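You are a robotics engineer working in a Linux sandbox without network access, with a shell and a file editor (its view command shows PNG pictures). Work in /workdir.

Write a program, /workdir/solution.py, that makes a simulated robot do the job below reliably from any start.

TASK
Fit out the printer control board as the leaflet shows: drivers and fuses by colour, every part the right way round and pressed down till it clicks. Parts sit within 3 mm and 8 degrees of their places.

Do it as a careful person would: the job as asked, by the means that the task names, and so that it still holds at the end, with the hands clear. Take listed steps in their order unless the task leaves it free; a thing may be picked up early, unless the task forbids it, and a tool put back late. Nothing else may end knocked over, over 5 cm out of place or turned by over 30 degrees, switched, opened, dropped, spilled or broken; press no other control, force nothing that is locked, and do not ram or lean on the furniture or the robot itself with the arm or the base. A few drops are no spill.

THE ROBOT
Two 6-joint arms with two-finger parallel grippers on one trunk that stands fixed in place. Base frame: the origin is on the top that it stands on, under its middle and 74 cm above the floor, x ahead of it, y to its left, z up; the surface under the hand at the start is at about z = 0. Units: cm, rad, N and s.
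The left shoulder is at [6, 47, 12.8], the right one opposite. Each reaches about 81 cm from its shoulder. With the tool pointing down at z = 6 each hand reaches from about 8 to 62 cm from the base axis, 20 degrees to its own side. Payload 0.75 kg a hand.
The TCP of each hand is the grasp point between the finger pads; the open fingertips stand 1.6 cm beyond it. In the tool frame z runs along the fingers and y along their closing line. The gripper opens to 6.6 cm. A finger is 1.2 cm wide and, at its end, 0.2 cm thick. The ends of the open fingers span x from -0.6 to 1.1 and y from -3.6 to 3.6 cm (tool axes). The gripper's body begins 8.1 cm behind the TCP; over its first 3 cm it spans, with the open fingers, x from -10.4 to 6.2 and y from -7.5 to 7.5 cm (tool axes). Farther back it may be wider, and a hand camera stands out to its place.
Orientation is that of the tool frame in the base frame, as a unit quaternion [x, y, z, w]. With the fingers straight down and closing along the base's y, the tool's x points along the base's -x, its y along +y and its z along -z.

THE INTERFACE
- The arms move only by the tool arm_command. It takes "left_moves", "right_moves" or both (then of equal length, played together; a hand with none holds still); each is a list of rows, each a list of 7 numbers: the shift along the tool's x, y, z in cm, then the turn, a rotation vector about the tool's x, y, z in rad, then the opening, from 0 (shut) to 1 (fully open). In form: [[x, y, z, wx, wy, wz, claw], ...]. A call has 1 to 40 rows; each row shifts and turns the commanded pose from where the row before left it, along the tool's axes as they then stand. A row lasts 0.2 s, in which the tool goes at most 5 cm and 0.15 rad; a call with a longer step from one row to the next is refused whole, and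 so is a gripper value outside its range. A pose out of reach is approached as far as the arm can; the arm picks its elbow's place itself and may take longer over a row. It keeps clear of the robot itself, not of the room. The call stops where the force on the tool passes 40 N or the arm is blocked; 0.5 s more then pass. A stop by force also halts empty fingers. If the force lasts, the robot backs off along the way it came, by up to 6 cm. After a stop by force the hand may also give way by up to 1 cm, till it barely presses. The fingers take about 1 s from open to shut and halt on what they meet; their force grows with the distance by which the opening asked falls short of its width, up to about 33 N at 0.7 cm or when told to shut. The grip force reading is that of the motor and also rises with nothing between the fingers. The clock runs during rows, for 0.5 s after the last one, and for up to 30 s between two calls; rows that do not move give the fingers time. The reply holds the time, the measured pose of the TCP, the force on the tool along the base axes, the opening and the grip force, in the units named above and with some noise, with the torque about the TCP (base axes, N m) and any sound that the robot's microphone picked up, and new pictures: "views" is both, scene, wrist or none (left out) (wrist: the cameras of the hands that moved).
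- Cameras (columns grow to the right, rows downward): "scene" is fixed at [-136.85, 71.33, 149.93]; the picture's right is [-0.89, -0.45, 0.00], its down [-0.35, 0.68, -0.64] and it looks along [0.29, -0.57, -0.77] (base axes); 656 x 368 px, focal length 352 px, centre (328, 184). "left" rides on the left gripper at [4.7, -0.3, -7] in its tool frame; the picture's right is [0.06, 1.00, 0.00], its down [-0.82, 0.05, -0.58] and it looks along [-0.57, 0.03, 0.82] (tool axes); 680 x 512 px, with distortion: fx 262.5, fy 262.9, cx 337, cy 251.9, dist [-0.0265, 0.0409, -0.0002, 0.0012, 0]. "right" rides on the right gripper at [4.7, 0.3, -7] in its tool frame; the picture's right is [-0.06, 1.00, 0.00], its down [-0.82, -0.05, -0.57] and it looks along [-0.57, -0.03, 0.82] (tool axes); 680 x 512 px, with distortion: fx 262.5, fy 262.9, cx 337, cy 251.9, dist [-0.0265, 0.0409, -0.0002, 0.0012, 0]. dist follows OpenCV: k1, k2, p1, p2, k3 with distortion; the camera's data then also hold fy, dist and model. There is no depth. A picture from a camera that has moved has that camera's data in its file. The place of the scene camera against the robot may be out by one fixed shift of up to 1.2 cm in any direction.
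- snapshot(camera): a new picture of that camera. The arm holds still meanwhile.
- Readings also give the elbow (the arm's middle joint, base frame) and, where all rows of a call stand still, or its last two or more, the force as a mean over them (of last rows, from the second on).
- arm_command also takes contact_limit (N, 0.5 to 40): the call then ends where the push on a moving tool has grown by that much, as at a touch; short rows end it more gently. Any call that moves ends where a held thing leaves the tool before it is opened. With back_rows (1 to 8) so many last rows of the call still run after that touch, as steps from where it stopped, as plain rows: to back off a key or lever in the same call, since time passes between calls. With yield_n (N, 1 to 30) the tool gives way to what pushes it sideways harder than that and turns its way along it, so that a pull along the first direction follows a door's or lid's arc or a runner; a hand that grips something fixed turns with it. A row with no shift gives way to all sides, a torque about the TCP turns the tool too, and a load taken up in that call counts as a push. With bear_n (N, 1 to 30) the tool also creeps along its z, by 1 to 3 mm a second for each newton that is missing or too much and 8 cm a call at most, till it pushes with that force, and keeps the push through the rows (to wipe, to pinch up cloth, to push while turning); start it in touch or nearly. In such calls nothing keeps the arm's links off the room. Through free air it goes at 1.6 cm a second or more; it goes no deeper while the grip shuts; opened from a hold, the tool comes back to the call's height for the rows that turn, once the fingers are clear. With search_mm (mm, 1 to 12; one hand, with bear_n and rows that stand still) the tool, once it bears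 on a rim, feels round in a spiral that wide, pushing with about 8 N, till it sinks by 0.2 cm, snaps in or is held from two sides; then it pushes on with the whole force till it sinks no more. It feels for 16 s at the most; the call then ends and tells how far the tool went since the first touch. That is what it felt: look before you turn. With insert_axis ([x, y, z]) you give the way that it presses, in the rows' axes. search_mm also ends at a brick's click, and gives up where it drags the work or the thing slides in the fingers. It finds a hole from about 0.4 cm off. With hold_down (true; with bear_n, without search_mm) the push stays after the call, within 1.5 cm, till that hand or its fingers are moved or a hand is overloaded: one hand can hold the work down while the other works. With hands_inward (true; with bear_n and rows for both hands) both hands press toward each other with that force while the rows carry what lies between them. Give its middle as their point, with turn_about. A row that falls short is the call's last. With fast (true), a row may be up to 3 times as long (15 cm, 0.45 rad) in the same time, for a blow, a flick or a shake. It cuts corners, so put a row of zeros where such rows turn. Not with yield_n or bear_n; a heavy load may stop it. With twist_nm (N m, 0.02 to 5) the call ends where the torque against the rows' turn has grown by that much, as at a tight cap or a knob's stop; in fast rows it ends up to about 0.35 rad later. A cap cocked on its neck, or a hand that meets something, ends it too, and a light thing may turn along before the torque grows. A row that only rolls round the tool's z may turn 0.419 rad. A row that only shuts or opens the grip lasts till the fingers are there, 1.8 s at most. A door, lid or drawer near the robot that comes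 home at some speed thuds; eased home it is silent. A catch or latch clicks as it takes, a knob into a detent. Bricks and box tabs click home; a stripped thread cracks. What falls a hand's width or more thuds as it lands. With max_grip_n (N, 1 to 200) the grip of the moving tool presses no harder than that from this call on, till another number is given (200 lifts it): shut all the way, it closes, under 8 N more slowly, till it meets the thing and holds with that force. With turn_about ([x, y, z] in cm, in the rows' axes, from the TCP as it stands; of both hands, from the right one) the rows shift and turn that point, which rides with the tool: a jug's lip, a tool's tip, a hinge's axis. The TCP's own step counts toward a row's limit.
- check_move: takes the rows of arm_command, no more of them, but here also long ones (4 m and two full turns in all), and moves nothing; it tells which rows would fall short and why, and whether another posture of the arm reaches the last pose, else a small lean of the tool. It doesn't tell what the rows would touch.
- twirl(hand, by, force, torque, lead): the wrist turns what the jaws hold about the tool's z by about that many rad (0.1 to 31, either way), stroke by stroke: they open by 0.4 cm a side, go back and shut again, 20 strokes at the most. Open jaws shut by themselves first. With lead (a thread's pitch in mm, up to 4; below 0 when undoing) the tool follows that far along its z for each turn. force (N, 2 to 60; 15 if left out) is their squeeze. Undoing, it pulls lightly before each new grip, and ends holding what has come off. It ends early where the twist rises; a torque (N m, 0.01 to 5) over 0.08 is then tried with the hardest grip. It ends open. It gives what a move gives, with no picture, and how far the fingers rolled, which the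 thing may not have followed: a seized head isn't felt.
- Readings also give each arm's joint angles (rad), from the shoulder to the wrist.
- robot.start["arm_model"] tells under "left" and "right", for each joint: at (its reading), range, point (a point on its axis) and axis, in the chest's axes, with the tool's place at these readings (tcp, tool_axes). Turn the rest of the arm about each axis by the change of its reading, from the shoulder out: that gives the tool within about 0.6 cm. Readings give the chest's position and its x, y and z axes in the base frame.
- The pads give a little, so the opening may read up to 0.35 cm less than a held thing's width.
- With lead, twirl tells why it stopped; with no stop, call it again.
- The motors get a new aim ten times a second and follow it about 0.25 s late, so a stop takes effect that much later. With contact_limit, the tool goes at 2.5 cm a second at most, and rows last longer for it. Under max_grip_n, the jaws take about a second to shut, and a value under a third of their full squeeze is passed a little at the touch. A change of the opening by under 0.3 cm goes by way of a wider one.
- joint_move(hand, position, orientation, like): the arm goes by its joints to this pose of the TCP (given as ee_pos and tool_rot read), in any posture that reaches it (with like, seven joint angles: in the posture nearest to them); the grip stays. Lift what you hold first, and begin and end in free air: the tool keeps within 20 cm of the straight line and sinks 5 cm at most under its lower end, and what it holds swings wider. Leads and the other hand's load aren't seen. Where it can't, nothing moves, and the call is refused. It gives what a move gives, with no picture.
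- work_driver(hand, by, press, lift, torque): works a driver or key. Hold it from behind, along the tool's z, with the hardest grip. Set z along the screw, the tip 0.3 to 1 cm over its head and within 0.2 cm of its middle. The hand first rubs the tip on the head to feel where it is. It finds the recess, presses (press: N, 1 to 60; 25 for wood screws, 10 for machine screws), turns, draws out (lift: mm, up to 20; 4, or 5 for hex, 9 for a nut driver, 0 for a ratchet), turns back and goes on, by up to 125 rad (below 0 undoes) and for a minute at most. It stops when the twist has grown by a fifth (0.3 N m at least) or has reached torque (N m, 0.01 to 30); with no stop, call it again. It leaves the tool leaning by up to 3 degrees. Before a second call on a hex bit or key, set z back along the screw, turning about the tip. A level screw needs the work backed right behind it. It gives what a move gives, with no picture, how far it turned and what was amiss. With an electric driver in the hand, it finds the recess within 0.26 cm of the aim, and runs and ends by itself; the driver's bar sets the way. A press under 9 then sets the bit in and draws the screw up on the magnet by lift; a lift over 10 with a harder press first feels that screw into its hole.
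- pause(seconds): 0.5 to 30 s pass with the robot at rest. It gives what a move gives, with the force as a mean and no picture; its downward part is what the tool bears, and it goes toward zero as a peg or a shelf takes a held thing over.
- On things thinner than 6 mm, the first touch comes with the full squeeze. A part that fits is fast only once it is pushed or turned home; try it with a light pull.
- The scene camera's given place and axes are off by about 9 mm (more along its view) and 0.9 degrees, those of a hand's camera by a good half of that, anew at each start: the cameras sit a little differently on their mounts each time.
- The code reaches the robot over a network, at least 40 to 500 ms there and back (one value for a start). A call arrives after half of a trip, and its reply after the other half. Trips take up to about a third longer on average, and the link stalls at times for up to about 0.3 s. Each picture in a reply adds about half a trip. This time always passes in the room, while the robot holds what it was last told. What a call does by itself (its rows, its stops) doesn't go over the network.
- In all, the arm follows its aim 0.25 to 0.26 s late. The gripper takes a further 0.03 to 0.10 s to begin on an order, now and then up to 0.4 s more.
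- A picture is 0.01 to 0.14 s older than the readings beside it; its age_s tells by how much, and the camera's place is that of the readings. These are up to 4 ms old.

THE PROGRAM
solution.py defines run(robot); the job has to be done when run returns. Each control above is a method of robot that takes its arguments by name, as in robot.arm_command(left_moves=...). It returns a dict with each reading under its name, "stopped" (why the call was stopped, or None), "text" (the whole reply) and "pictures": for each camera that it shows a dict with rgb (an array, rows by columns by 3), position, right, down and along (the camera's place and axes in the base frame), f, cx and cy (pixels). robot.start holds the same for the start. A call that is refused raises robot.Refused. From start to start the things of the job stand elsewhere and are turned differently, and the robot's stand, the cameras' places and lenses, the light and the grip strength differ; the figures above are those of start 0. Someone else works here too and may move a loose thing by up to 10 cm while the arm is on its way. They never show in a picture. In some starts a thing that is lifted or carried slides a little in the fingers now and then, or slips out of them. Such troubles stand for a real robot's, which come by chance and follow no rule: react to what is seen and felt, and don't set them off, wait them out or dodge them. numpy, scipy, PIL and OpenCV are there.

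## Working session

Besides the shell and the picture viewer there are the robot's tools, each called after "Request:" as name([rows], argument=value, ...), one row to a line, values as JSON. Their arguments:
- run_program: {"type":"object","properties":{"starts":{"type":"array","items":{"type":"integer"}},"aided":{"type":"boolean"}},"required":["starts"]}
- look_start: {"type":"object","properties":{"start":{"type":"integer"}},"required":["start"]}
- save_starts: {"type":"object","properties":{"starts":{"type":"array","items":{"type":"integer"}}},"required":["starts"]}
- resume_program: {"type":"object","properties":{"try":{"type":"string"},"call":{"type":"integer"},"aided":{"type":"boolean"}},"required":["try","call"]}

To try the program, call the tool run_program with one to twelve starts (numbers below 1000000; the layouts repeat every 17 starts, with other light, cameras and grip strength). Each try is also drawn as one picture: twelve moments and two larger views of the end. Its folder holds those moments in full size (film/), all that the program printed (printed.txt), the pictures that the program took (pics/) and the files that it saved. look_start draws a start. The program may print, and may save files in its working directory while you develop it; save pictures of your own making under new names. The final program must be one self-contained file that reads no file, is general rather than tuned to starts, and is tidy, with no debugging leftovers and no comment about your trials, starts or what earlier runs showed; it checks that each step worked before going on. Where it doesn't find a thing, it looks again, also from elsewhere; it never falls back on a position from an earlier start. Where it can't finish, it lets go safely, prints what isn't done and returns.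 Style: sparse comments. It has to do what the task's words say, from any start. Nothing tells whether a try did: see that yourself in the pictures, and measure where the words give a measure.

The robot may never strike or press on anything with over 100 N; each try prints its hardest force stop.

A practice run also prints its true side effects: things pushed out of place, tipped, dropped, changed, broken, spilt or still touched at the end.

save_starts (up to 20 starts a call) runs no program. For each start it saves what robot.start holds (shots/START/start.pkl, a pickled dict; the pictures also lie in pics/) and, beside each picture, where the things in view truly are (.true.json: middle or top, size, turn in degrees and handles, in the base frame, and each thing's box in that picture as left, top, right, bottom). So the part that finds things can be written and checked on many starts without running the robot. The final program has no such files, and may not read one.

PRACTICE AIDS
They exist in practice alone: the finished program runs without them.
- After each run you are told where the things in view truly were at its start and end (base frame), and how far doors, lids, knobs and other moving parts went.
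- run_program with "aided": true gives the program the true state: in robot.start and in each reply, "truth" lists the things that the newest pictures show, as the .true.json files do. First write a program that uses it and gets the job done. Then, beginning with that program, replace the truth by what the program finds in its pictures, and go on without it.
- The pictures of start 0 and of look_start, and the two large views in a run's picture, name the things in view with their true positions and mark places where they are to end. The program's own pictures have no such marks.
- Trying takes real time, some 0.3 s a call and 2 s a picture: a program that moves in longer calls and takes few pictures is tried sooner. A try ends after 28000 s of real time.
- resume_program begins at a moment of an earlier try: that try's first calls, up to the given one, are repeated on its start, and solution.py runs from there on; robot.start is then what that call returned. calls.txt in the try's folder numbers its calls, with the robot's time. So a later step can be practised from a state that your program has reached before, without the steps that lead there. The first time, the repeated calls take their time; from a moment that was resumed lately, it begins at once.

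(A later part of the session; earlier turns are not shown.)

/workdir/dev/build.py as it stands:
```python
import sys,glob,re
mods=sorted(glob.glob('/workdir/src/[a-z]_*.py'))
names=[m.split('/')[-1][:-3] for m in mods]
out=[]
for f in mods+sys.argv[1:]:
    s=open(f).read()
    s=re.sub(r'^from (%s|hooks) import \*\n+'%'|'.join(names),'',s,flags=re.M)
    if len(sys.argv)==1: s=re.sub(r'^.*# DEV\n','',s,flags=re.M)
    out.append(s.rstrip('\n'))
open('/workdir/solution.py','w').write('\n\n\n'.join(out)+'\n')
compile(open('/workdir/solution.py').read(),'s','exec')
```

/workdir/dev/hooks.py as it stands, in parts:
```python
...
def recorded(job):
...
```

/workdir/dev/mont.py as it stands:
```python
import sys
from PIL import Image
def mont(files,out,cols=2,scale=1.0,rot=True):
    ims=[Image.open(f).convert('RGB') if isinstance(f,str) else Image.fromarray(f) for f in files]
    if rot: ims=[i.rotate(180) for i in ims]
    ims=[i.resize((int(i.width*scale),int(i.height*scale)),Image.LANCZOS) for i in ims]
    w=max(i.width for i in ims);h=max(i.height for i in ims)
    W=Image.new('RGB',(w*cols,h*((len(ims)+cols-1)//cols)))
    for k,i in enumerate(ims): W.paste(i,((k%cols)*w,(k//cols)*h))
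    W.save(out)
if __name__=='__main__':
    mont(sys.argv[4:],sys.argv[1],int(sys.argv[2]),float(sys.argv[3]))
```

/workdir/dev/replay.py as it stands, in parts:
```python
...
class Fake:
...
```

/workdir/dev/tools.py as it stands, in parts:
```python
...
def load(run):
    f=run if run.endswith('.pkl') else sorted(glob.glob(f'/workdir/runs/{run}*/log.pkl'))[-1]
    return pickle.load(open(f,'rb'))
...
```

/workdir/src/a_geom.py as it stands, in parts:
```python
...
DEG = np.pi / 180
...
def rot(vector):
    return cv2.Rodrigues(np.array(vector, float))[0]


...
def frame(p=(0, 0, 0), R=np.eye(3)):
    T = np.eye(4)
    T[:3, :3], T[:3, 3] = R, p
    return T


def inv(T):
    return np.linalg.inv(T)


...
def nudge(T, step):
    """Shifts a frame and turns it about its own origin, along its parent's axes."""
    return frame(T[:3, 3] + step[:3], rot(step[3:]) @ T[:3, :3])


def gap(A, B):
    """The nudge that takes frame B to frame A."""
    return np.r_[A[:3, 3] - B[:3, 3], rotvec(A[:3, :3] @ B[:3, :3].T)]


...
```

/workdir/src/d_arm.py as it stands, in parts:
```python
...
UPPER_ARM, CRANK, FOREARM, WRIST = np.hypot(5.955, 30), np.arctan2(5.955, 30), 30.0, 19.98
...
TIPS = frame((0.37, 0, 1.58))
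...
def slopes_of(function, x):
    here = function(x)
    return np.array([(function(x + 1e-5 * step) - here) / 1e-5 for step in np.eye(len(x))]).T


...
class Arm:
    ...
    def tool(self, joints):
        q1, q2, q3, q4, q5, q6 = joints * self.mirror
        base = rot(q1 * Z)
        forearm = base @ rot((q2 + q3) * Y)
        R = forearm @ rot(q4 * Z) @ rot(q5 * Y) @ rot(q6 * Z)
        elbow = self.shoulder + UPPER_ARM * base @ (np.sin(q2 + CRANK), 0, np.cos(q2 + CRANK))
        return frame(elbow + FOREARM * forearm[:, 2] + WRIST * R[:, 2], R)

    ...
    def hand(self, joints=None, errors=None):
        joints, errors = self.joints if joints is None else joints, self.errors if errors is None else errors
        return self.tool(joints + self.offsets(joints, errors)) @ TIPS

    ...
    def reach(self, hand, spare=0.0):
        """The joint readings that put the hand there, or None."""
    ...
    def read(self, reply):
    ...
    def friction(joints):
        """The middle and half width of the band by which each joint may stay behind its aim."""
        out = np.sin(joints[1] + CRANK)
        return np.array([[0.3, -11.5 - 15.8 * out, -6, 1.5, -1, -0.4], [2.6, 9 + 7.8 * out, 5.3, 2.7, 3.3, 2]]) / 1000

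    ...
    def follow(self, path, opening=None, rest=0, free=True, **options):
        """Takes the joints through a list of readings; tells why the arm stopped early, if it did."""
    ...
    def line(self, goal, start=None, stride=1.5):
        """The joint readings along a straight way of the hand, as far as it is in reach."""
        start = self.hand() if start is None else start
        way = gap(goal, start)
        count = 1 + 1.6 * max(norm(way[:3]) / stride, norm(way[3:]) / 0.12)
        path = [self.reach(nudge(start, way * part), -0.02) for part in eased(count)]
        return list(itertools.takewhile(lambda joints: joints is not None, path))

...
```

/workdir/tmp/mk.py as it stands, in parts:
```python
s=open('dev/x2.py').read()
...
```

Request:
run_program(starts=[1,5,2,12], aided=true)

```text
start 1: the program ran to its end; ended at 143 s after 49 calls; force stops 0; side effects: none; picture: runs/013_start1/film.png
truly, at the start (base frame, cm): purple motor driver middle [30.5, 22.0, 1.2], turned -93.0 degrees; red motor driver middle [39.2, 16.2, 0.8], turned 68.0 degrees; yellow motor driver middle [38.0, 24.1, 1.2], turned 48.0 degrees; red fuse middle [22.4, -36.9, 0.3], turned -45.0 degrees; wide terminal plug middle [41.8, -19.2, 1.2], turned -138.0 degrees; narrow terminal plug middle [32.9, -31.0, 0.7], turned -144.0 degrees; relay middle [33.3, -10.2, 0.8], turned 42.0 degrees; radio module middle [29.5, -34.3, 0.8], turned -141.0 degrees; memory stick middle [25.0, 17.1, 2.9], turned -93.0 degrees; heat sink middle [39.1, 4.2, 0.8], turned -123.0 degrees; driver holder middle [30.8, 19.6, 0.9], turned -93.0 degrees; retaining cap middle [33.2, 30.5, 0.8], turned -90.0 degrees; leaflet middle [55.6, 3.4, 13.3], turned -92.0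 degrees; idler gear middle [26.4, 32.5, 0.8], turned -90.0 degrees; spur gear middle [33.7, 37.5, 0.6], turned -90.0 degrees; fuse holder middle [26.8, -22.9, 0.7], turned -83.0 degrees
truly, at the end (base frame, cm): purple motor driver middle [30.5, 22.0, 1.2], turned -93.0 degrees; yellow motor driver middle [38.0, 24.1, 1.2], turned 48.0 degrees; pink motor driver middle [21.4, 7.0, 1.3], turned 77.0 degrees; wide terminal plug middle [18.5, 3.7, 2.4], turned -90.0 degrees; narrow terminal plug middle [32.9, -31.0, 0.7], turned -144.0 degrees; relay middle [33.3, -10.2, 0.8], turned 42.0 degrees; memory card middle [25.3, 22.5, 2.2], turned -93.0 degrees; memory stick middle [25.0, 17.1, 2.9], turned -93.0 degrees; heat sink middle [13.5, -6.3, 0.8], turned -103.0 degrees; heat sink middle [39.1, 4.2, 0.8], turned -123.0 degrees; idler gear middle [26.4, 32.5, 0.8], turned -90.0 degrees; driver holder middle [30.8, 19.6, 0.9], turned -93.0 degrees; spur gear middle [33.7, 37.5, 0.6], turned -90.0 degrees; large gear middle [19.2, 38.0, 0.8], turned -90.0 degrees; bearing bridge middle [31.0, 55.3, 1.6], turned -90.0 degrees; fuse holder middle [26.8, -22.9, 0.7], turned -83.0 degrees
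board [ 23.3   -3.57 -89.86] 6 [0.4 0.7 0.6 0.9 0.8 0.9 0.7 0.2 0.5 0.9 0.6 0.7 0.8 0.7]
== pink driver [21.4, 7.1, 1.3] 0
left cost 3.6 tip [0.   0.   0.71] dir [ 0.  0. -1.] w 1.54 at [-10.5   -2.19   0.82]
grip miss 0.09 1.44 [-0.9 -1.5 -1.7 -0.1 -0.5  0. ] [-1.5  4.5  6.4]
inhand 0.02 ([21.4, 7.0, 1.3], 77.0, 0, [0.8, 1.9])
lost
== wide plug [41.8, -19.2, 1.2] 0
right cost 2.1 tip [ 0.   -0.02  1.2 ] dir [ 0.  0. -1.] w 3.028 at [15.71 18.07  0.02]
grip miss 0.13 2.92 [ 0.8  0.5  0.5 -0.7 -0.1 -0.2] [-8.8 -6.3  2.4]
inhand 2.92 ([41.8, -19.1, 3.3], -138.0, 1, [2.2, 4.5])
hover [-0.2 -0.7 16.5  0.1  0.4  0.1] [0.2 2.6 4.5] 2.92 None None
down [ 2.9  1.1  6.9 -0.   0.2  0.2] [ -5.7 -15.3   5.3] 2.92 None None
search [ 2.6 -1.9  7.4  2.3 -0.3  1.7] [ 0.8 17.1 13. ] 2.92 None None
17.200000000000003 
jump [ 2.5 -2.2  8.   2.2 -0.3  1.7] [-1.1 -6.3 -4.2] 2.92 None None
open [ 1.6 -2.   8.1  2.3 -0.1  1.7] [1.4 6.5 0.6] 3.83 None None
end ([18.5, 3.7, 2.4], -90.0, 108, [1.5, 3.4]) [19.26  3.59  2.59]
calls 50 pics 31 real 147 cpu 10

start 5: the program ran to its end; ended at 127 s after 60 calls; force stops 0; side effects: none; picture: runs/013_start5/film.png
truly, at the start (base frame, cm): purple motor driver middle [26.0, 18.3, 1.2], turned -49.0 degrees; yellow motor driver middle [43.7, 16.7, 0.6], turned -1.0 degrees; pink motor driver middle [30.3, 9.8, 0.6], turned 19.0 degrees; blue fuse middle [26.7, -9.6, 1.7], turned 115.0 degrees; wide terminal plug middle [45.9, -22.6, 1.2], turned -45.0 degrees; narrow terminal plug middle [26.7, -38.3, 1.2], turned -48.0 degrees; relay middle [22.7, -6.1, 2.1], turned 167.0 degrees; radio module middle [28.7, 0.6, 1.5], turned -30.0 degrees; memory card middle [19.3, 20.0, 2.2], turned -86.0 degrees; heat sink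 middle [45.6, -7.4, 0.8], turned -71.0 degrees; heat sink middle [42.0, 2.2, 0.8], turned -11.0 degrees; heat sink middle [38.6, -6.4, 0.8], turned -19.0 degrees; driver holder middle [25.1, 17.8, 0.9], turned -86.0 degrees; fuse holder middle [31.7, -23.3, 0.7], turned -90.0 degrees; drive yoke middle [24.7, 29.8, 1.2], turned -90.0 degrees; retaining cap middle [38.2, 30.5, 0.8], turned -90.0 degrees
truly, at the end (base frame, cm): red motor driver middle [46.4, 1.1, 0.6], turned 74.0 degrees; yellow motor driver middle [43.7, 16.7, 0.6], turned -1.0 degrees; pink motor driver middle [30.3, 9.8, 0.6], turned 19.0 degrees; brown fuse middle [18.0, -5.0, 0.3], turned 66.0 degrees; red fuse middle [12.3, -18.1, 0.3], turned -125.0 degrees; blue fuse middle [26.4, -9.9, 1.7], turned 116.0 degrees; wide terminal plug middle [45.9, -22.6, 1.2], turned -45.0 degrees; narrow terminal plug middle [26.7, -38.3, 1.2], turned -48.0 degrees; radio module middle [28.7, 0.6, 1.5], turned -30.0 degrees; heat sink middle [45.6, -7.4, 0.8], turned -71.0 degrees; heat sink middle [42.0, 2.2, 0.8], turned -11.0 degrees; heat sink middle [38.6, -6.4, 0.8], turned -19.0 degrees; driver holder middle [25.1, 17.8, 0.9], turned -86.0 degrees; fuse holder middle [31.7, -23.3, 0.7], turned -90.0 degrees; leaflet middle [61.2, -11.7, 13.3], turned -92.0 degrees; idler gear middle [31.4, 32.5, 0.8], turned -90.0 degrees
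board [ 28.71  -3.23 -88.76] 4 [0.2 0.6 0.5 0.7 0.9 0.9 0.5 0.2 0.3 0.8 0.8 1.  0.9]
== blue fuse [26.7, -9.6, 1.7] 0
right cost 2.9 tip [0.  0.  1.5] dir [ 0.  0. -1.] w 0.48 at [ 6.07 -2.07  0.82]
grip miss 0.02 0.41 [-0.3 -0.   0.2 -0.   0.2 -0.1] [-0.4 -0.8  3.2]
pull 0.0/-13/0.41 0.1/-17/0.41 0.2/-21/0.41 0.4/-23/0.41 0.8/-26/0.41 13.2/-7/0.00 None
inhand 0.0 ([26.4, -9.9, 1.7], 116.0, 0, [0.7, 2.6])
lost
== relay [22.7, -6.1, 2.1] 1
right cost 2.1 tip [0.   0.   1.82] dir [ 0.  0. -1.] w 1.99 at [ 2.55 -5.89  0.74]
grip miss 0.06 1.91 [-0.2  0.1 -0.7 -0.8 -0.3 -0.1] [-3.2 -9.9  0.9]
pull -0.0/-16/1.91 -0.1/-19/1.91 -0.0/-25/1.91 0.4/-29/1.91 0.4/-30/1.91 0.5/-33/1.91 0.9/-34/1.91 2.8/-36/1.92 5.9/-32/1.92 6.8/-32/1.90 8.1/-32/1.90 34.7/-0/0.00 stopped in row 1 (right hand): the held thing left the tool; the commanded pose is now the measured one
inhand 0.0 ([22.6, -6.5, 2.1], 168.0, 1, [0.7, 3.6])
lost
== radio [28.7, 0.6, 1.5] 1
no plan
calls 61 pics 30 real 130 cpu 13

start 2: the program ran to its end; ended at 213 s after 79 calls; force stops 2, the hardest at 40 N; side effects: none; picture: runs/013_start2/film.png
truly, at the start (base frame, cm): purple motor driver middle [24.4, 25.9, 0.6], turned 135.0 degrees; red motor driver middle [38.0, 2.2, 0.6], turned 167.0 degrees; yellow motor driver middle [38.5, 17.6, 0.6], turned 25.0 degrees; pink motor driver middle [26.3, 13.6, 1.2], turned -90.0 degrees; brown fuse middle [25.2, -17.1, 0.9], turned -69.0 degrees; blue fuse middle [25.3, -0.7, 1.7], turned 62.0 degrees; wide terminal plug middle [39.3, -2.1, 1.2], turned -51.0 degrees; relay middle [36.3, -7.2, 1.5], turned 19.0 degrees; radio module middle [26.0, -35.9, 0.8], turned 77.0 degrees; heat sink middle [41.1, 11.2, 0.8], turned 42.0 degrees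; heat sink middle [30.7, -32.3, 0.8], turned -65.0 degrees; heat sink middle [33.8, 3.7, 0.8], turned -112.0 degrees; driver holder middle [26.7, 16.0, 0.9], turned -90.0 degrees; leaflet middle [53.9, -13.8, 13.3], turned -88.0 degrees; fuse holder middle [29.2, -22.3, 0.7], turned -91.0 degrees; retaining cap middle [33.2, 30.5, 0.8], turned -90.0 degrees
truly, at the end (base frame, cm): red motor driver middle [27.3, 0.7, 2.3], turned -90.0 degrees; pink motor driver middle [26.3, 13.6, 1.2], turned -90.0 degrees; brown fuse middle [25.2, -17.1, 0.9], turned -69.0 degrees; red fuse middle [19.9, -6.6, 2.4], turned -90.0 degrees; blue fuse middle [25.0, -1.8, 1.7], turned 63.0 degrees; wide terminal plug middle [39.3, -2.1, 1.2], turned -51.0 degrees; narrow terminal plug middle [8.2, -6.5, 1.2], turned 178.0 degrees; relay middle [36.3, -7.2, 1.5], turned 19.0 degrees; heat sink middle [30.7, -32.3, 0.8], turned -65.0 degrees; heat sink middle [33.8, 3.7, 0.8], turned -112.0 degrees; fuse holder middle [29.2, -22.3, 0.7], turned -91.0 degrees; large gear middle [19.2, 38.0, 0.8], turned -90.0 degrees; driver holder middle [26.7, 16.0, 0.9], turned -90.0 degrees; bearing bridge middle [31.0, 55.3, 1.6], turned -90.0 degrees; leaflet middle [53.9, -13.8, 13.3], turned -88.0 degrees; leaflet middle [55.5, 56.0, 13.3], turned -90.0 degrees
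.9 -10.4  -4.4] 0.39 None stopped in row 11 (right hand): the force on the tool passed its limit at 40 N (the readings are from after the stop); the commanded pose is now the measured one
search [ 51.4  72.7  -4.3   0.   -1.5 -26.5] [ -3.5 -12.4  12.7] 0.38 None None
17.599999999999994 stops so far: 2, the hardest at 40 N
jump [ 51.4  72.8  -4.2  -0.1  -1.5 -26.6] [ 1.2  4.  -2.2] 0.38 None None
open [ 51.   73.1  -4.2   0.   -1.3 -26.7] [ 2.8  6.5 -1.3] 1.3 None None
end ([25.0, -1.8, 1.7], 63.0, 0, [0.7, 2.6]) [20.39 -8.88  2.4 ]
== red driver [38.0, 2.2, 0.6] 0
left cost 2.8 tip [0.   0.04 0.68] dir [ 0.    0.13 -0.99] w 1.54 at [-5.77 14.27  0.01]
grip miss 0.05 1.46 [ 0.2 -0.4 -1.  -0.1 -0.1 -0.1] [ 4.9 -6.3  5.6]
inhand 1.46 ([37.9, 2.4, 2.8], 167.0, 0, [2.3, 3.4])
hover [-0.4 -3.5 12.3 -0.7  0.1 -0.1] [0.  0.5 4.2] 1.46 None None
down [ 2.2 -0.2  6.3 -1.  -0.1 -0. ] [  4.9 -14.7   2. ] 1.46 None None
search [ 1.  -0.3  1.7 -4.3 -1.5 -0.9] [-3.7  7.8 -1.8] 1.46 None stopped in row 3 (left hand): it sank and bears again, or is held from two sides; the commanded pose is now the measured one
17.200000000000017 stops so far: 2, the hardest at 40 N
stopped in row 3 (left hand): it sank and bears again, or is held from two sides; the commanded pose is now the measured one
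jump [ 0.9 -0.3  1.8 -4.4 -1.5 -0.9] [ 2.  -3.9 -1.7] 1.46 None None
open [ 1.1 -0.9  1.9 -4.5 -1.5 -0.9] [-1.   1.5 -0.5] 2.38 None None
end ([27.3, 0.7, 2.3], -90.0, 20, [1.5, 3.2]) [27.56  0.94  2.03]
== red fuse [3.4, -16.3, 0.3] 90
right cost 6.5 tip [-0.21  0.    1.11] dir [ 0.61  0.   -0.79] w 1.88 at [ 12.77 -21.3    0.28]
grip miss 0.05 1.8 [0.1 1.5 0.9 0.3 0.6 0. ] [-4.5 -7.5  2.3]
inhand 1.8 ([3.5, -16.2, 2.8], -35.0, 90, [2.6, 3.1])
hover [-1.7 -0.8  9.7 -0.7  0.2  0.4] [-2.8 -8.5  3.8] 1.8 None None
down [-1.  -1.   6.8 -0.8  0.4  0.5] [-3.  -9.4  8.3] 1.8 None None
search [ 0.3  1.5  0.8  0.1 -0.1  0.3] [-0.1 -0.9  0.5] 1.8 snap stopped in row 3 (right hand): it sank and bears again, or is held from two sides; the commanded pose is now the measured one
2.9000000000000057 heard: snap
stops so far: 2, the hardest at 40 N
stopped in row 3 (right hand): it sank and bears again, or is held from two sides; the commanded pose is now the measured one
jump [ 0.3  1.5  1.   0.1 -0.1  0.3] [ -2.5 -11.8  -3.8] 1.8 None None
open [ 0.3  1.4  1.   0.  -0.1  0.3] [1.  1.4 0.1] 2.69 None None
end ([19.9, -6.6, 2.4], -90.0, 1, [1.5, 3.4]) [20.37 -6.43  2.38]
calls 80 pics 38 real 225 cpu 13

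start 12: the program ran to its end; ended at 131 s after 41 calls; force stops 0; side effects: none; picture: runs/013_start12/film.png
truly, at the start (base frame, cm): purple motor driver middle [28.1, 21.0, 1.2], turned -117.0 degrees; red motor driver middle [42.5, 5.3, 0.6], turned 94.0 degrees; yellow motor driver middle [35.2, 15.0, 0.9], turned -100.0 degrees; pink motor driver middle [20.5, 13.9, 0.6], turned 27.0 degrees; brown fuse middle [26.4, -32.3, 0.3], turned 128.0 degrees; wide terminal plug middle [41.2, -8.5, 1.2], turned 86.0 degrees; radio module middle [24.3, -7.6, 1.5], turned -55.0 degrees; memory card middle [23.5, 23.5, 2.2], turned -117.0 degrees; heat sink middle [42.9, 10.2, 0.8], turned -88.0 degrees; heat sink middle [35.9, -3.8, 0.8], turned -98.0 degrees; heat sink middle [39.5, -14.3, 0.8], turned 75.0 degrees; heat sink middle [35.2, 4.1, 0.8], turned 156.0 degrees; retaining cap middle [33.2, 30.5, 0.8], turned -90.0 degrees; driver holder middle [27.4, 18.7, 0.9], turned -117.0 degrees; idler gear middle [26.4, 32.5, 0.8], turned -90.0 degrees; fuse holder middle [26.7, -23.3, 0.7], turned -90.0 degrees
truly, at the end (base frame, cm): purple motor driver middle [28.1, 21.0, 1.2], turned -117.0 degrees; red motor driver middle [27.1, 0.7, 2.0], turned -90.0 degrees; yellow motor driver middle [35.2, 15.0, 0.9], turned -100.0 degrees; pink motor driver middle [20.5, 13.9, 0.6], turned 27.0 degrees; brown fuse middle [26.4, -32.3, 0.3], turned 128.0 degrees; red fuse middle [3.3, -22.9, 0.3], turned -172.0 degrees; wide terminal plug middle [41.2, -8.5, 1.2], turned 86.0 degrees; narrow terminal plug middle [11.5, -31.3, 1.2], turned -118.0 degrees; relay middle [14.9, -17.3, 0.8], turned 90.0 degrees; radio module middle [24.3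, -7.6, 1.5], turned -55.0 degrees; heat sink middle [42.9, 10.2, 0.8], turned -88.0 degrees; heat sink middle [35.9, -3.8, 0.8], turned -98.0 degrees; heat sink middle [39.5, -14.3, 0.8], turned 75.0 degrees; heat sink middle [35.2, 4.1, 0.8], turned 156.0 degrees; driver holder middle [27.4, 18.7, 0.9], turned -117.0 degrees; fuse holder middle [26.7, -23.3, 0.7], turned -90.0 degrees
board [ 23.77  -3.89 -90.19] 6 [0.3 0.7 0.6 0.9 0.9 0.9 0.9 0.7 0.8 0.9 0.6 0.9 0.9 0.8]
== radio [24.3, -7.6, 1.5] 1
no plan
== red driver [42.5, 5.3, 0.6] 0
left cost 2.9 tip [0.   0.   0.68] dir [ 0.  0. -1.] w 1.54 at [-8.86 18.95  0.04]
grip miss 0.21 1.44 [ 1.3 -1.2  1.4 -0.2  0.2  0. ] [-0.6  0.   2.5]
inhand 1.44 ([42.4, 5.4, 2.8], 93.0, 1, [2.3, 3.4])
hover [ 1.3 -1.3 15.  -1.1 -0.2 -0.1] [ 2.1 -2.7  4. ] 1.44 None None
down [ 1.6  0.5  3.5 -1.2 -0.3 -0.3] [-4.3  9.6  2.9] 1.44 None None
search [ 0.9 -0.1 -0.6 -1.4 -0.3 -0.4] [-2.7  4.5 -1.1] 1.44 snap stopped in row 3 (left hand): it sank and bears again, or is held from two sides; the commanded pose is now the measured one
2.0999999999999943 heard: snap
stopped in row 3 (left hand): it sank and bears again, or is held from two sides; the commanded pose is now the measured one
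jump [ 0.9 -0.1 -0.6 -1.4 -0.2 -0.4] [-3.1  6.9 -5.4] 1.44 None None
open [ 0.6  0.3 -0.5 -1.3 -0.2 -0.4] [ 2.9 -6.8 -1.6] 2.33 None None
end ([27.1, 0.7, 2.0], -90.0, 0, [1.5, 2.6]) [27.25  0.33  1.98]
calls 42 pics 29 real 134 cpu 13
```

```bash
cd /workdir; head -8 runs/013_start2/printed.txt | cut -c1-250; for s in 1 2 5 12; do cp runs/013_start$s/log.pkl data/013_start$s.pkl; done; cat > tmp/a.py <<'E'
from tools import *
for f in ('013_start5','013_start2','013_start1','012_start12'):
    L=load('data/%s.pkl'%f); print(f,[(i,[k for k in e['args'] if 'moves' in k][0][0],e['left_width'],e['right_width']) for i,e in enumerate(L) if i and any('moves' in k and len(v)==1 and not any(v[0]) for k,v in e['args'].items())])
print([ (t['name'],t['centre'],t.get('size')) for t in load('data/layouts.pkl')[0]][9:])
E
./py tmp/a.py; head -3 runs/013_start5/calls.txt
```

```text
board [ 24.22  -3.24 -89.61] 6 [0.6 0.9 0.8 0.8 0.9 0.8 0.4 0.8 0.6 0.4 0.8 0.6]
== blue fuse [25.3, -0.7, 1.7] 0
right cost 2.8 tip [ 0.   -0.04  0.91] dir [ 0.   -0.13 -0.99] w 0.48 at [-2.72  1.54  0.85]
grip miss 0.21 0.38 [-0.   0.7  0.2  0.1 -0.6  0.5] [-1.9 -5.1 13.9]
pull 0.2/-3/0.38 0.2/-3/0.38 0.4/-6/0.38 0.3/-7/0.38 0.6/-11/0.38 0.4/-14/0.38 0.6/-16/0.38 0.6/-19/0.38 0.6/-20/0.38 0.4/-21/0.38 0.5/-24/0.38 0.7/-26/0.38 2.2/-27/0.41 None
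inhand 0.38 ([24.7, -1.7, 1.7], 62.0, 5, [0.7, 2.7])
hover [ 47.8  73.2  -4.1  -3.8  -0.8 -25.1] [ -4.4 -11.4  -3.9] 0.39 None stopped in row 3 (right hand): the force on the tool passed its limit at 40 N (the readings are from after the stop); the commanded pose is now the measured one
down [ 48.   73.3  -3.7  -1.2  -1.2 -26.6] [ -2.9 -10.4  -4.4] 0.39 None stopped in row 11 (right hand): the force on the tool passed its limit at 40 N (the readings are from after the stop); the commanded pose is now the measured one
013_start5 [(28, 'r', 6.6, 0.41), (36, 'r', 6.6, 0.0), (44, 'r', 6.6, 1.91), (58, 'r', 6.6, 0.0)]
013_start2 [(33, 'r', 6.61, 0.38), (48, 'r', 6.61, 0.38), (59, 'l', 1.46, 6.62), (72, 'r', 6.57, 1.8)]
013_start1 [(32, 'l', 1.44, 6.59), (42, 'r', 6.55, 2.92)]
012_start12 [(32, 'l', 1.86, 6.62), (56, 'r', 6.61, 1.48), (65, 'r', 6.61, 1.91), (66, 'r', 6.61, 1.91)]
[('heat sink', [42.0, 3.3, 0.8], [1.9, 1.4, 1.6]), ('heat sink', [32.6, -29.9, 0.8], [1.9, 1.4, 1.6]), ('heat sink', [43.7, -32.3, 0.8], [1.9, 1.4, 1.6]), ('driver holder', [31.9, 13.6, 0.9], [10.4, 15.6, 1.8]), ('fuse holder', [19.2, -26.3, 0.7], [11.2, 15.6, 1.4]), ('retaining cap', [38.2, 25.5, 0.8], [1.8, 1.8, 1.5]), ('drive yoke', [24.7, 24.8, 1.2], [1.7, 1.7, 2.4]), ('idler gear', [31.4, 27.5, 0.8], [3.9, 3.8, 1.5]), ('spur gear', [38.7, 32.5, 0.6], [4.9, 4.8, 1.2]), ('leaflet', [56.8, 0.8, 13.3], [42.0, 19.3, 26.5]), ('wide terminal plug', [18.4, -6.6, 1.2], [3.0, 1.3, 2.3]), ('heat sink', [8.5, 5.9, 0.8], [1.9, 1.4, 1.6]), ('large gear', [24.2, 33.0, 0.8], [4.9, 4.8, 1.5]), ('red fuse', [12.4, -20.6, 0.9], [0.5, 1.9, 1.9]), ('relay', [13.2, -11.4, 1.5], [1.6, 2.0, 2.9]), ('new tyre', [26.4, -70.5, 2.2], [10.5, 10.3, 4.4]), ('bearing bridge', [36.0, 50.3, 1.6], [19.1, 3.4, 1.0]), ('brown fuse',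 [11.3, -23.5, 0.5], [0.5, 1.9, 1.9]), ('small gear', [30.7, 34.5, 0.8], [1.9, 1.9, 1.5]), ('shaft holder', [43.2, 58.5, 0.9], [14.0, 4.4, 1.8])]
1 1.8 s joint_move
2 3.7 s joint_move
3 6.1 s arm_command
```

```bash
cd /workdir; cat > dev/x4.py <<'E'
def bare(robot,side):
    class S: start=dict(robot.start,pictures={side:dict(position=[0,0,0],right=[1,0,0],down=[0,1,0],along=[0,0,1])})
    a=Arm(S,side); a.robot=robot; a.aim=a.joints+a.friction(a.joints)[0]; a.opening=0; return a
def job(robot):
    side='left' if robot.start['left_width']<5 else 'right'; arm=bare(robot,side); w=arm.width; h0=arm.hand()
    name={.41:'blue fuse',1.91:'relay',1.48:'radio module',1.44:'pink motor driver',.38:'blue fuse'}; name=name[min(name,key=lambda k:abs(k-w))]
    print(name,h0[:3,3],h0[:3,0],h0[:3,1])
    def step(tag,T,look=True):
        q=arm.reach(T)
        if q is None: print('unreach'); return
        st=arm.follow([q],rest=1,free=False,views='wrist' if look else 'none')
        t=[(t['centre'],t['yaw'],t['tilt'],t['foot_top_z']) for t in arm.reply.get('truth',[]) if t['name']==name]
        print(tag,(gap(arm.hand(),h0)*[10,10,10,57,57,57]).round(0),arm.force.round(0),arm.reply[side+'_ft_torque'],arm.width,*t,st or '')
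    if name=='blue fuse':
        for a in range(0,56,8):
            P=frame(h0[:3,3]-.9*Z); step(a,P@frame(R=rot(a*DEG*h0[:3,0]*np.sign(h0[0,0])))@inv(P)@h0)
    if name=='relay':
        for d in np.arange(0,3.5,.4): step(round(d,1),nudge(h0,np.r_[-d,0,0,0,0,0]))
    if name=='radio module':
        for d in np.arange(0,2.1,.4): step(round(d,1),nudge(h0,np.r_[0,d,0,0,0,0]))
        for a in(8,16,0,-16): step(a,nudge(h0,np.r_[0,1.5,0,0,0,a*DEG]))
    if name=='pink motor driver':
        for d in np.arange(0,3,.4): step(round(d,1),nudge(h0,np.r_[0,d,0,0,0,0]))
run=recorded(job)
E
./py dev/build.py dev/hooks.py dev/x4.py
```

```text
(no output)
```

Request:
resume_program(try="013_start5", call=28, aided=true)

```text
start 5: the program ran to its end; ended at 96 s after 7 calls; force stops 0; side effects: none; picture: runs/014_start5/film.png
truly, at the start (base frame, cm): purple motor driver middle [26.0, 18.3, 1.2], turned -49.0 degrees; yellow motor driver middle [43.7, 16.7, 0.6], turned -1.0 degrees; pink motor driver middle [30.3, 9.8, 0.6], turned 19.0 degrees; blue fuse middle [26.7, -9.6, 1.7], turned 115.0 degrees; wide terminal plug middle [45.9, -22.6, 1.2], turned -45.0 degrees; narrow terminal plug middle [26.7, -38.3, 1.2], turned -48.0 degrees; relay middle [22.7, -6.1, 2.1], turned 167.0 degrees; radio module middle [28.7, 0.6, 1.5], turned -30.0 degrees; memory card middle [19.3, 20.0, 2.2], turned -86.0 degrees; heat sink middle [45.6, -7.4, 0.8], turned -71.0 degrees; heat sink middle [42.0, 2.2, 0.8], turned -11.0 degrees; heat sink middle [38.6, -6.4, 0.8], turned -19.0 degrees; driver holder middle [25.1, 17.8, 0.9], turned -86.0 degrees; fuse holder middle [31.7, -23.3, 0.7], turned -90.0 degrees; drive yoke middle [24.7, 29.8,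 1.2], turned -90.0 degrees; retaining cap middle [38.2, 30.5, 0.8], turned -90.0 degrees
truly, at the end (base frame, cm): purple motor driver middle [26.0, 18.3, 1.2], turned -49.0 degrees; red motor driver middle [46.4, 1.1, 0.6], turned 74.0 degrees; yellow motor driver middle [43.7, 16.7, 0.6], turned -1.0 degrees; pink motor driver middle [30.3, 9.8, 0.6], turned 19.0 degrees; brown fuse middle [18.0, -5.0, 0.3], turned 66.0 degrees; blue fuse middle [26.8, -9.7, 1.7], turned 117.0 degrees; wide terminal plug middle [45.9, -22.6, 1.2], turned -45.0 degrees; relay middle [22.7, -6.1, 2.1], turned 167.0 degrees; radio module middle [28.7, 0.6, 1.5], turned -30.0 degrees; memory card middle [19.3, 20.0, 2.2], turned -86.0 degrees; memory stick middle [19.7, 14.6, 2.9], turned -86.0 degrees; heat sink middle [38.6, -6.4, 0.8], turned -19.0 degrees; fuse holder middle [31.7, -23.3, 0.7], turned -90.0 degrees; large gear middle [24.2, 38.0, 0.8], turned -90.0 degrees; small gear middle [30.7, 39.5, 0.8], turned -90.0 degrees; idler gear middle [31.4, 32.5, 0.8], turned -90.0 degrees
blue fuse [ 27.01 -10.41   2.25] [-0.9  -0.43  0.04] [-0.43  0.9   0.03]
0 [-0.  0.  0.  0. -0.  0.] [-2. -2.  4.] [-0.06, -0.03, 0.02] 0.42 ([26.7, -9.6, 1.7], 116.0, 0, [0.7, 2.6]) 
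8 [-0. -0. -0.  7.  3. -0.] [ 8. 12.  2.] [-0.36, 0.17, 0.11] 0.42 ([26.7, -9.6, 1.7], 116.0, 8, [0.7, 2.7]) 
16 [-1. -1. -0. 14.  6. -0.] [ 8. 10.  3.] [-0.31, 0.2, 0.17] 0.42 ([26.7, -9.7, 1.7], 116.0, 15, [0.7, 2.7]) 
24 [-1. -1. -0. 21. 10. -1.] [ 8. 10.  3.] [-0.17, 0.25, 0.17] 0.42 ([26.8, -9.8, 1.7], 115.0, 23, [0.7, 2.7]) 
32 [-0. -0.  0. 29. 13. -1.] [-0.  1. 14.] [0.0, -0.17, -0.05] 0.42 ([26.8, -9.8, 1.7], 115.0, 31, [0.7, 2.6]) 
40 [-0.  1.  3. 36. 16.  0.] [ 1.  3. 17.] [-0.42, -0.68, -0.04] 0.45 ([26.8, -9.8, 1.8], 117.0, 28, [0.8, 2.7]) 
48 [ 0.  1.  4. 44. 20. -0.] [ 0. -0. -1.] [0.17, 0.19, 0.09] 0.0 ([26.8, -9.7, 1.7], 117.0, 0, [0.7, 2.6]) stopped in row 2 (right hand): the held thing left the tool; the commanded pose is now the measured one
calls 8 pics 7 real 16 cpu 0
```

Request:
resume_program(try="013_start5", call=44, aided=true)

```text
start 5: the program ran to its end; ended at 118 s after 9 calls; force stops 0; side effects: pb relay is still touched; picture: runs/015_start5/film.png
truly, at the start (base frame, cm): purple motor driver middle [26.0, 18.3, 1.2], turned -49.0 degrees; yellow motor driver middle [43.7, 16.7, 0.6], turned -1.0 degrees; pink motor driver middle [30.3, 9.8, 0.6], turned 19.0 degrees; blue fuse middle [26.7, -9.6, 1.7], turned 115.0 degrees; wide terminal plug middle [45.9, -22.6, 1.2], turned -45.0 degrees; narrow terminal plug middle [26.7, -38.3, 1.2], turned -48.0 degrees; relay middle [22.7, -6.1, 2.1], turned 167.0 degrees; radio module middle [28.7, 0.6, 1.5], turned -30.0 degrees; memory card middle [19.3, 20.0, 2.2], turned -86.0 degrees; heat sink middle [45.6, -7.4, 0.8], turned -71.0 degrees; heat sink middle [42.0, 2.2, 0.8], turned -11.0 degrees; heat sink middle [38.6, -6.4, 0.8], turned -19.0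 degrees; driver holder middle [25.1, 17.8, 0.9], turned -86.0 degrees; fuse holder middle [31.7, -23.3, 0.7], turned -90.0 degrees; drive yoke middle [24.7, 29.8, 1.2], turned -90.0 degrees; retaining cap middle [38.2, 30.5, 0.8], turned -90.0 degrees
truly, at the end (base frame, cm): purple motor driver middle [26.0, 18.3, 1.2], turned -49.0 degrees; red motor driver middle [46.4, 1.1, 0.6], turned 74.0 degrees; yellow motor driver middle [43.7, 16.7, 0.6], turned -1.0 degrees; pink motor driver middle [30.3, 9.8, 0.6], turned 19.0 degrees; brown fuse middle [18.0, -5.0, 0.3], turned 66.0 degrees; red fuse middle [12.3, -18.1, 0.3], turned -125.0 degrees; blue fuse middle [26.4, -9.9, 1.7], turned 116.0 degrees; wide terminal plug middle [45.9, -22.6, 1.2], turned -45.0 degrees; relay middle [22.5, -6.2, 2.1], turned 165.0 degrees; radio module middle [28.7, 0.6, 1.5], turned -30.0 degrees; heat sink middle [45.6, -7.4, 0.8], turned -71.0 degrees; heat sink middle [42.0, 2.2, 0.8], turned -11.0 degrees; heat sink middle [38.6, -6.4, 0.8], turned -19.0 degrees; heat sink middle [17.3, -10.7, 0.8], turned 116.0 degrees; fuse holder middle [31.7, -23.3, 0.7], turned -90.0 degrees; large gear middle [24.2, 38.0, 0.8], turned -90.0 degrees
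relay [23.18 -6.94  2.38] [-0.97  0.23 -0.02] [ 0.23  0.97 -0.02]
0.0 [-0. -0.  0. -0.  0. -0.] [ -5. -10.  -0.] [0.38, -0.02, -0.03] 1.9 ([22.7, -6.1, 2.1], 167.0, 1, [0.7, 3.6]) 
0.4 [-0. -0. -0. -0. -0. -0.] [ 6.  8. -0.] [-0.12, 0.13, 0.02] 1.9 ([22.7, -6.1, 2.1], 167.0, 1, [0.7, 3.6]) 
0.8 [-0. -0. -0.  0. -0. -1.] [ 9. 15.  0.] [-0.6, -0.03, 0.1] 1.9 ([22.7, -6.1, 2.1], 166.0, 1, [0.7, 3.6]) 
1.2 [-0. -1. -0.  0. -0. -1.] [12. 18. -1.] [-0.61, 0.06, 0.05] 1.9 ([22.7, -6.1, 2.1], 166.0, 1, [0.7, 3.6]) 
1.6 [-0. -1. -0.  0. -0. -1.] [15. 20. -1.] [-0.61, 0.12, -0.04] 1.9 ([22.7, -6.1, 2.1], 166.0, 1, [0.7, 3.6]) 
2.0 [-1. -1. -0.  0. -1. -1.] [15. 19. -4.] [-0.07, -0.27, 0.13] 1.9 ([22.6, -6.2, 2.1], 166.0, 2, [0.7, 3.6]) 
2.4 [-1. -1. -0.  1. -1. -2.] [18. 23. -4.] [-0.63, 0.12, 0.0] 1.9 ([22.6, -6.2, 2.1], 165.0, 2, [0.6, 3.6]) 
2.8 [-1. -2. -0.  1. -1. -2.] [16. 15. -9.] [0.03, -0.46, 0.13] 1.9 ([22.6, -6.2, 2.1], 165.0, 2, [0.6, 3.6]) 
3.2 [-2. -2. -0.  0. -1. -2.] [20. 21. -8.] [0.14, -0.32, 0.01] 1.9 ([22.5, -6.2, 2.1], 165.0, 2, [0.6, 3.6]) 
calls 10 pics 9 real 18 cpu 0
```

Request:
resume_program(try="012_start12", call=56, aided=true)

```text
start 12: the program ran to its end; ended at 160 s after 10 calls; force stops 1, the hardest at 46 N; side effects: pb radio is still touched; picture: runs/016_start12/film.png
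truly, at the start (base frame, cm): purple motor driver middle [28.1, 21.0, 1.2], turned -117.0 degrees; red motor driver middle [42.5, 5.3, 0.6], turned 94.0 degrees; yellow motor driver middle [35.2, 15.0, 0.9], turned -100.0 degrees; pink motor driver middle [20.5, 13.9, 0.6], turned 27.0 degrees; brown fuse middle [26.4, -32.3, 0.3], turned 128.0 degrees; wide terminal plug middle [41.2, -8.5, 1.2], turned 86.0 degrees; radio module middle [24.3, -7.6, 1.5], turned -55.0 degrees; memory card middle [23.5, 23.5, 2.2], turned -117.0 degrees; heat sink middle [42.9, 10.2, 0.8], turned -88.0 degrees; heat sink middle [35.9, -3.8, 0.8], turned -98.0 degrees; heat sink middle [39.5, -14.3, 0.8], turned 75.0 degrees; heat sink middle [35.2, 4.1, 0.8], turned 156.0 degrees; retaining cap middle [33.2, 30.5, 0.8], turned -90.0 degrees; driver holder middle [27.4, 18.7, 0.9], turned -117.0 degrees; idler gear middle [26.4, 32.5, 0.8], turned -90.0 degrees; fuse holder middle [26.7, -23.3, 0.7], turned -90.0 degrees
truly, at the end (base frame, cm): purple motor driver middle [27.3, 3.7, 3.5], turned -93.0 degrees; red motor driver middle [42.5, 5.3, 0.6], turned 94.0 degrees; yellow motor driver middle [34.8, 15.1, 0.6], turned -101.0 degrees; blue fuse middle [12.1, -11.4, 0.3], turned 178.0 degrees; wide terminal plug middle [41.2, -8.5, 1.2], turned 86.0 degrees; radio module middle [24.8, -6.7, 1.5], turned -70.0 degrees; memory card middle [22.3, 4.1, 4.9], turned -93.0 degrees; memory stick middle [22.0, -1.3, 5.5], turned -93.0 degrees; heat sink middle [42.9, 10.2, 0.8], turned -88.0 degrees; heat sink middle [35.8, -3.8, 0.8], turned -98.0 degrees; heat sink middle [39.5, -14.3, 0.8], turned 75.0 degrees; heat sink middle [35.5, 3.7, 0.8], turned 155.0 degrees; driver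 holder middle [27.6, 1.3, 3.1], turned -93.0 degrees; fuse holder middle [26.7, -23.3, 0.7], turned -90.0 degrees; small gear middle [25.7, 39.5, 0.8], turned -90.0 degrees; idler gear middle [26.4, 32.5, 0.8], turned -90.0 degrees
radio module [23.89 -7.15  1.76] [ 0.52 -0.85 -0.12] [-0.85 -0.52 -0.  ]
0.0 [-0. -0. -0. -0.  0. -0.] [1. 4. 8.] [-0.29, 0.15, 0.05] 1.48 ([24.3, -7.6, 1.5], -55.0, 1, [0.7, 2.3]) 
0.4 [ 0.  0. -0. -1.  0. -0.] [ -7. -11.  12.] [0.08, 0.18, -0.06] 1.48 ([24.3, -7.6, 1.5], -56.0, 1, [0.8, 2.3]) 
0.8 [ 1.  1. -0. -1.  0. -0.] [ -6. -17.  15.] [-0.06, -0.07, 0.01] 1.48 ([24.3, -7.6, 1.5], -56.0, 0, [0.8, 2.3]) 
1.2 [ 1.  2. -1. -2.  1. -1.] [-10. -23.  20.] [-0.16, 0.12, -0.11] 1.48 ([24.4, -7.4, 1.5], -56.0, 1, [0.8, 2.3]) 
1.6 [ 2.  4. -2. -2.  1. -1.] [-11. -23.  21.] [-0.4, 0.2, -0.07] 1.49 ([24.5, -7.3, 1.5], -56.0, 2, [0.7, 2.3]) 
2.0 [ 3.  6. -2. -2.  1. -1.] [ -9. -25.  21.] [-0.54, 0.05, -0.09] 1.48 ([24.6, -7.1, 1.5], -57.0, 2, [0.7, 2.3]) 
8 [ 3.  8. -2. -1.  0.  6.] [-3. -9. 19.] [-0.58, 0.01, -0.09] 1.49 ([24.7, -6.9, 1.5], -50.0, 1, [0.8, 2.3]) 
16 [ 4.  8. -1. -1.  1. 14.] [ -7. -15.  14.] [0.08, -0.21, -0.31] 1.48 ([24.7, -6.8, 1.5], -42.0, 1, [0.8, 2.3]) 
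0 [ 4. 10. -2. -1. -0.  0.] [5. 6. 6.] [-0.3, 0.25, 0.06] 1.49 ([24.8, -6.7, 1.5], -54.0, 0, [0.8, 2.3]) 
-16 [  5.  11.  -1.  -0.  -0. -16.] [ 6. 11.  3.] [-0.26, 0.21, 0.05] 1.49 ([24.8, -6.7, 1.5], -70.0, 1, [0.8, 2.3]) 
calls 11 pics 10 real 23 cpu 0
```

```bash
cd /workdir; cat > dev/stiff.py <<'E'
from replay import *
def table(files):
    out=[]
    for f in files:
        L=load(f); arms={k:Arm(Fake(L[0]),k) for k in('left','right')}; cmd={}; prev={}
        for i,e in enumerate(L[1:],1):
            A=e['args']; side=A.get('hand') or ('left' if 'left_moves' in A else 'right'); a=arms[side]
            if e['call']=='joint_move': cmd[side]=frame(A['position'],Rotation.from_quat(A['orientation']).as_matrix())
            elif side in cmd:
                for r in A[side+'_moves']: cmd[side]=cmd[side]@frame(r[:3],rot(r[3:6]))
            if e['stopped'] or 'bear_n' in A: cmd.pop(side,None); prev.pop(side,None)
            if side not in cmd: continue
            a.read(e); aim=a.reach(cmd[side]@TIPS,-1); T=a.tool(a.joints)
            J=slopes_of(lambda q:gap(a.tool(q),T),a.joints)*np.array([.01]*3+[1]*3)[:,None]
            tau=-J.T@np.r_[a.force,e[side+'_ft_torque']]
            p=prev.get(side,(aim,a.joints)); out.append(dict(f=f,i=i,side=side,q=a.joints,lag=aim-a.joints,tau=tau,daim=aim-p[0],dq=a.joints-p[1],lag0=p[0]-p[1])); prev[side]=(aim,a.joints)
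    return out
if __name__=='__main__':
    R=table(sorted(glob.glob('data/01[123]_*')))
    g=lambda k:np.array([r[k] for r in R]); q,lag,tau=g('q'),g('lag'),g('tau')
    for j in range(6):
        A=np.c_[tau[:,j],np.ones(len(q)),np.sin(q[:,1]+CRANK),np.sin(q[:,1]+q[:,2])]
        w=np.ones(len(q))
        for _ in range(5): c=np.linalg.lstsq(A*w[:,None],lag[:,j]*w*1000,rcond=None)[0]; r=lag[:,j]*1000-A@c; w=1/np.sqrt(1+(r/2)**2)
        print(j+1,'kp %.0f'%(1000/c[0]),c,'res',np.median(abs(r)).round(2),'tau pct',np.percentile(tau[:,j],[5,25,50,75,95]))
    from PIL import Image,ImageDraw
    im=Image.new('RGB',(1200,600),'white'); d=ImageDraw.Draw(im); dq=g('dq')
    for j in range(6):
        ox,oy=200+400*(j%3),150+300*(j//3); d.line([ox-190,oy,ox+190,oy],'grey'); d.line([ox,oy-140,ox,oy+140],'grey')
        for k in(-1,1): d.line([ox-190,oy+k*60,ox+190,oy+k*60],'pink')
        for r in R:
            m,h=Arm.friction(r['q']); x=np.arcsinh(r['dq'][j]*1000)*24; y=-np.clip((r['lag'][j]-m[j])/h[j],-2.3,2.3)*60
            col=['red','blue','green','black','orange','purple','cyan'][hash(r['f']+r['side'])%7]
            d.ellipse([ox+x-1,oy+y-1,ox+x+1,oy+y+1],col)
    im.save('tmp/a.png')
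E
./py dev/stiff.py
```

```text
1 kp 293 [ 3.412  0.528  1.921 -1.58 ] res 2.34 tau pct [-0.718 -0.219 -0.026  0.207  0.67 ]
2 kp 389 [  2.573   5.221   1.784 -18.901] res 6.03 tau pct [-2.875 -0.767  0.103  1.385  2.889]
3 kp 450 [  2.223   6.649  -0.507 -13.725] res 3.04 tau pct [-4.77  -2.93   1.373  2.812  4.342]
4 kp 218 [ 4.579 -0.8   -0.316  1.301] res 2.11 tau pct [-0.413 -0.157 -0.009  0.12   0.411]
5 kp -9912 [-0.101 -3.674  0.495  3.106] res 3.36 tau pct [-3.081 -1.669  0.002  1.548  2.783]
6 kp 57 [17.517  2.734  1.135 -3.447] res 3.24 tau pct [-0.07  -0.028  0.003  0.031  0.08 ]
```

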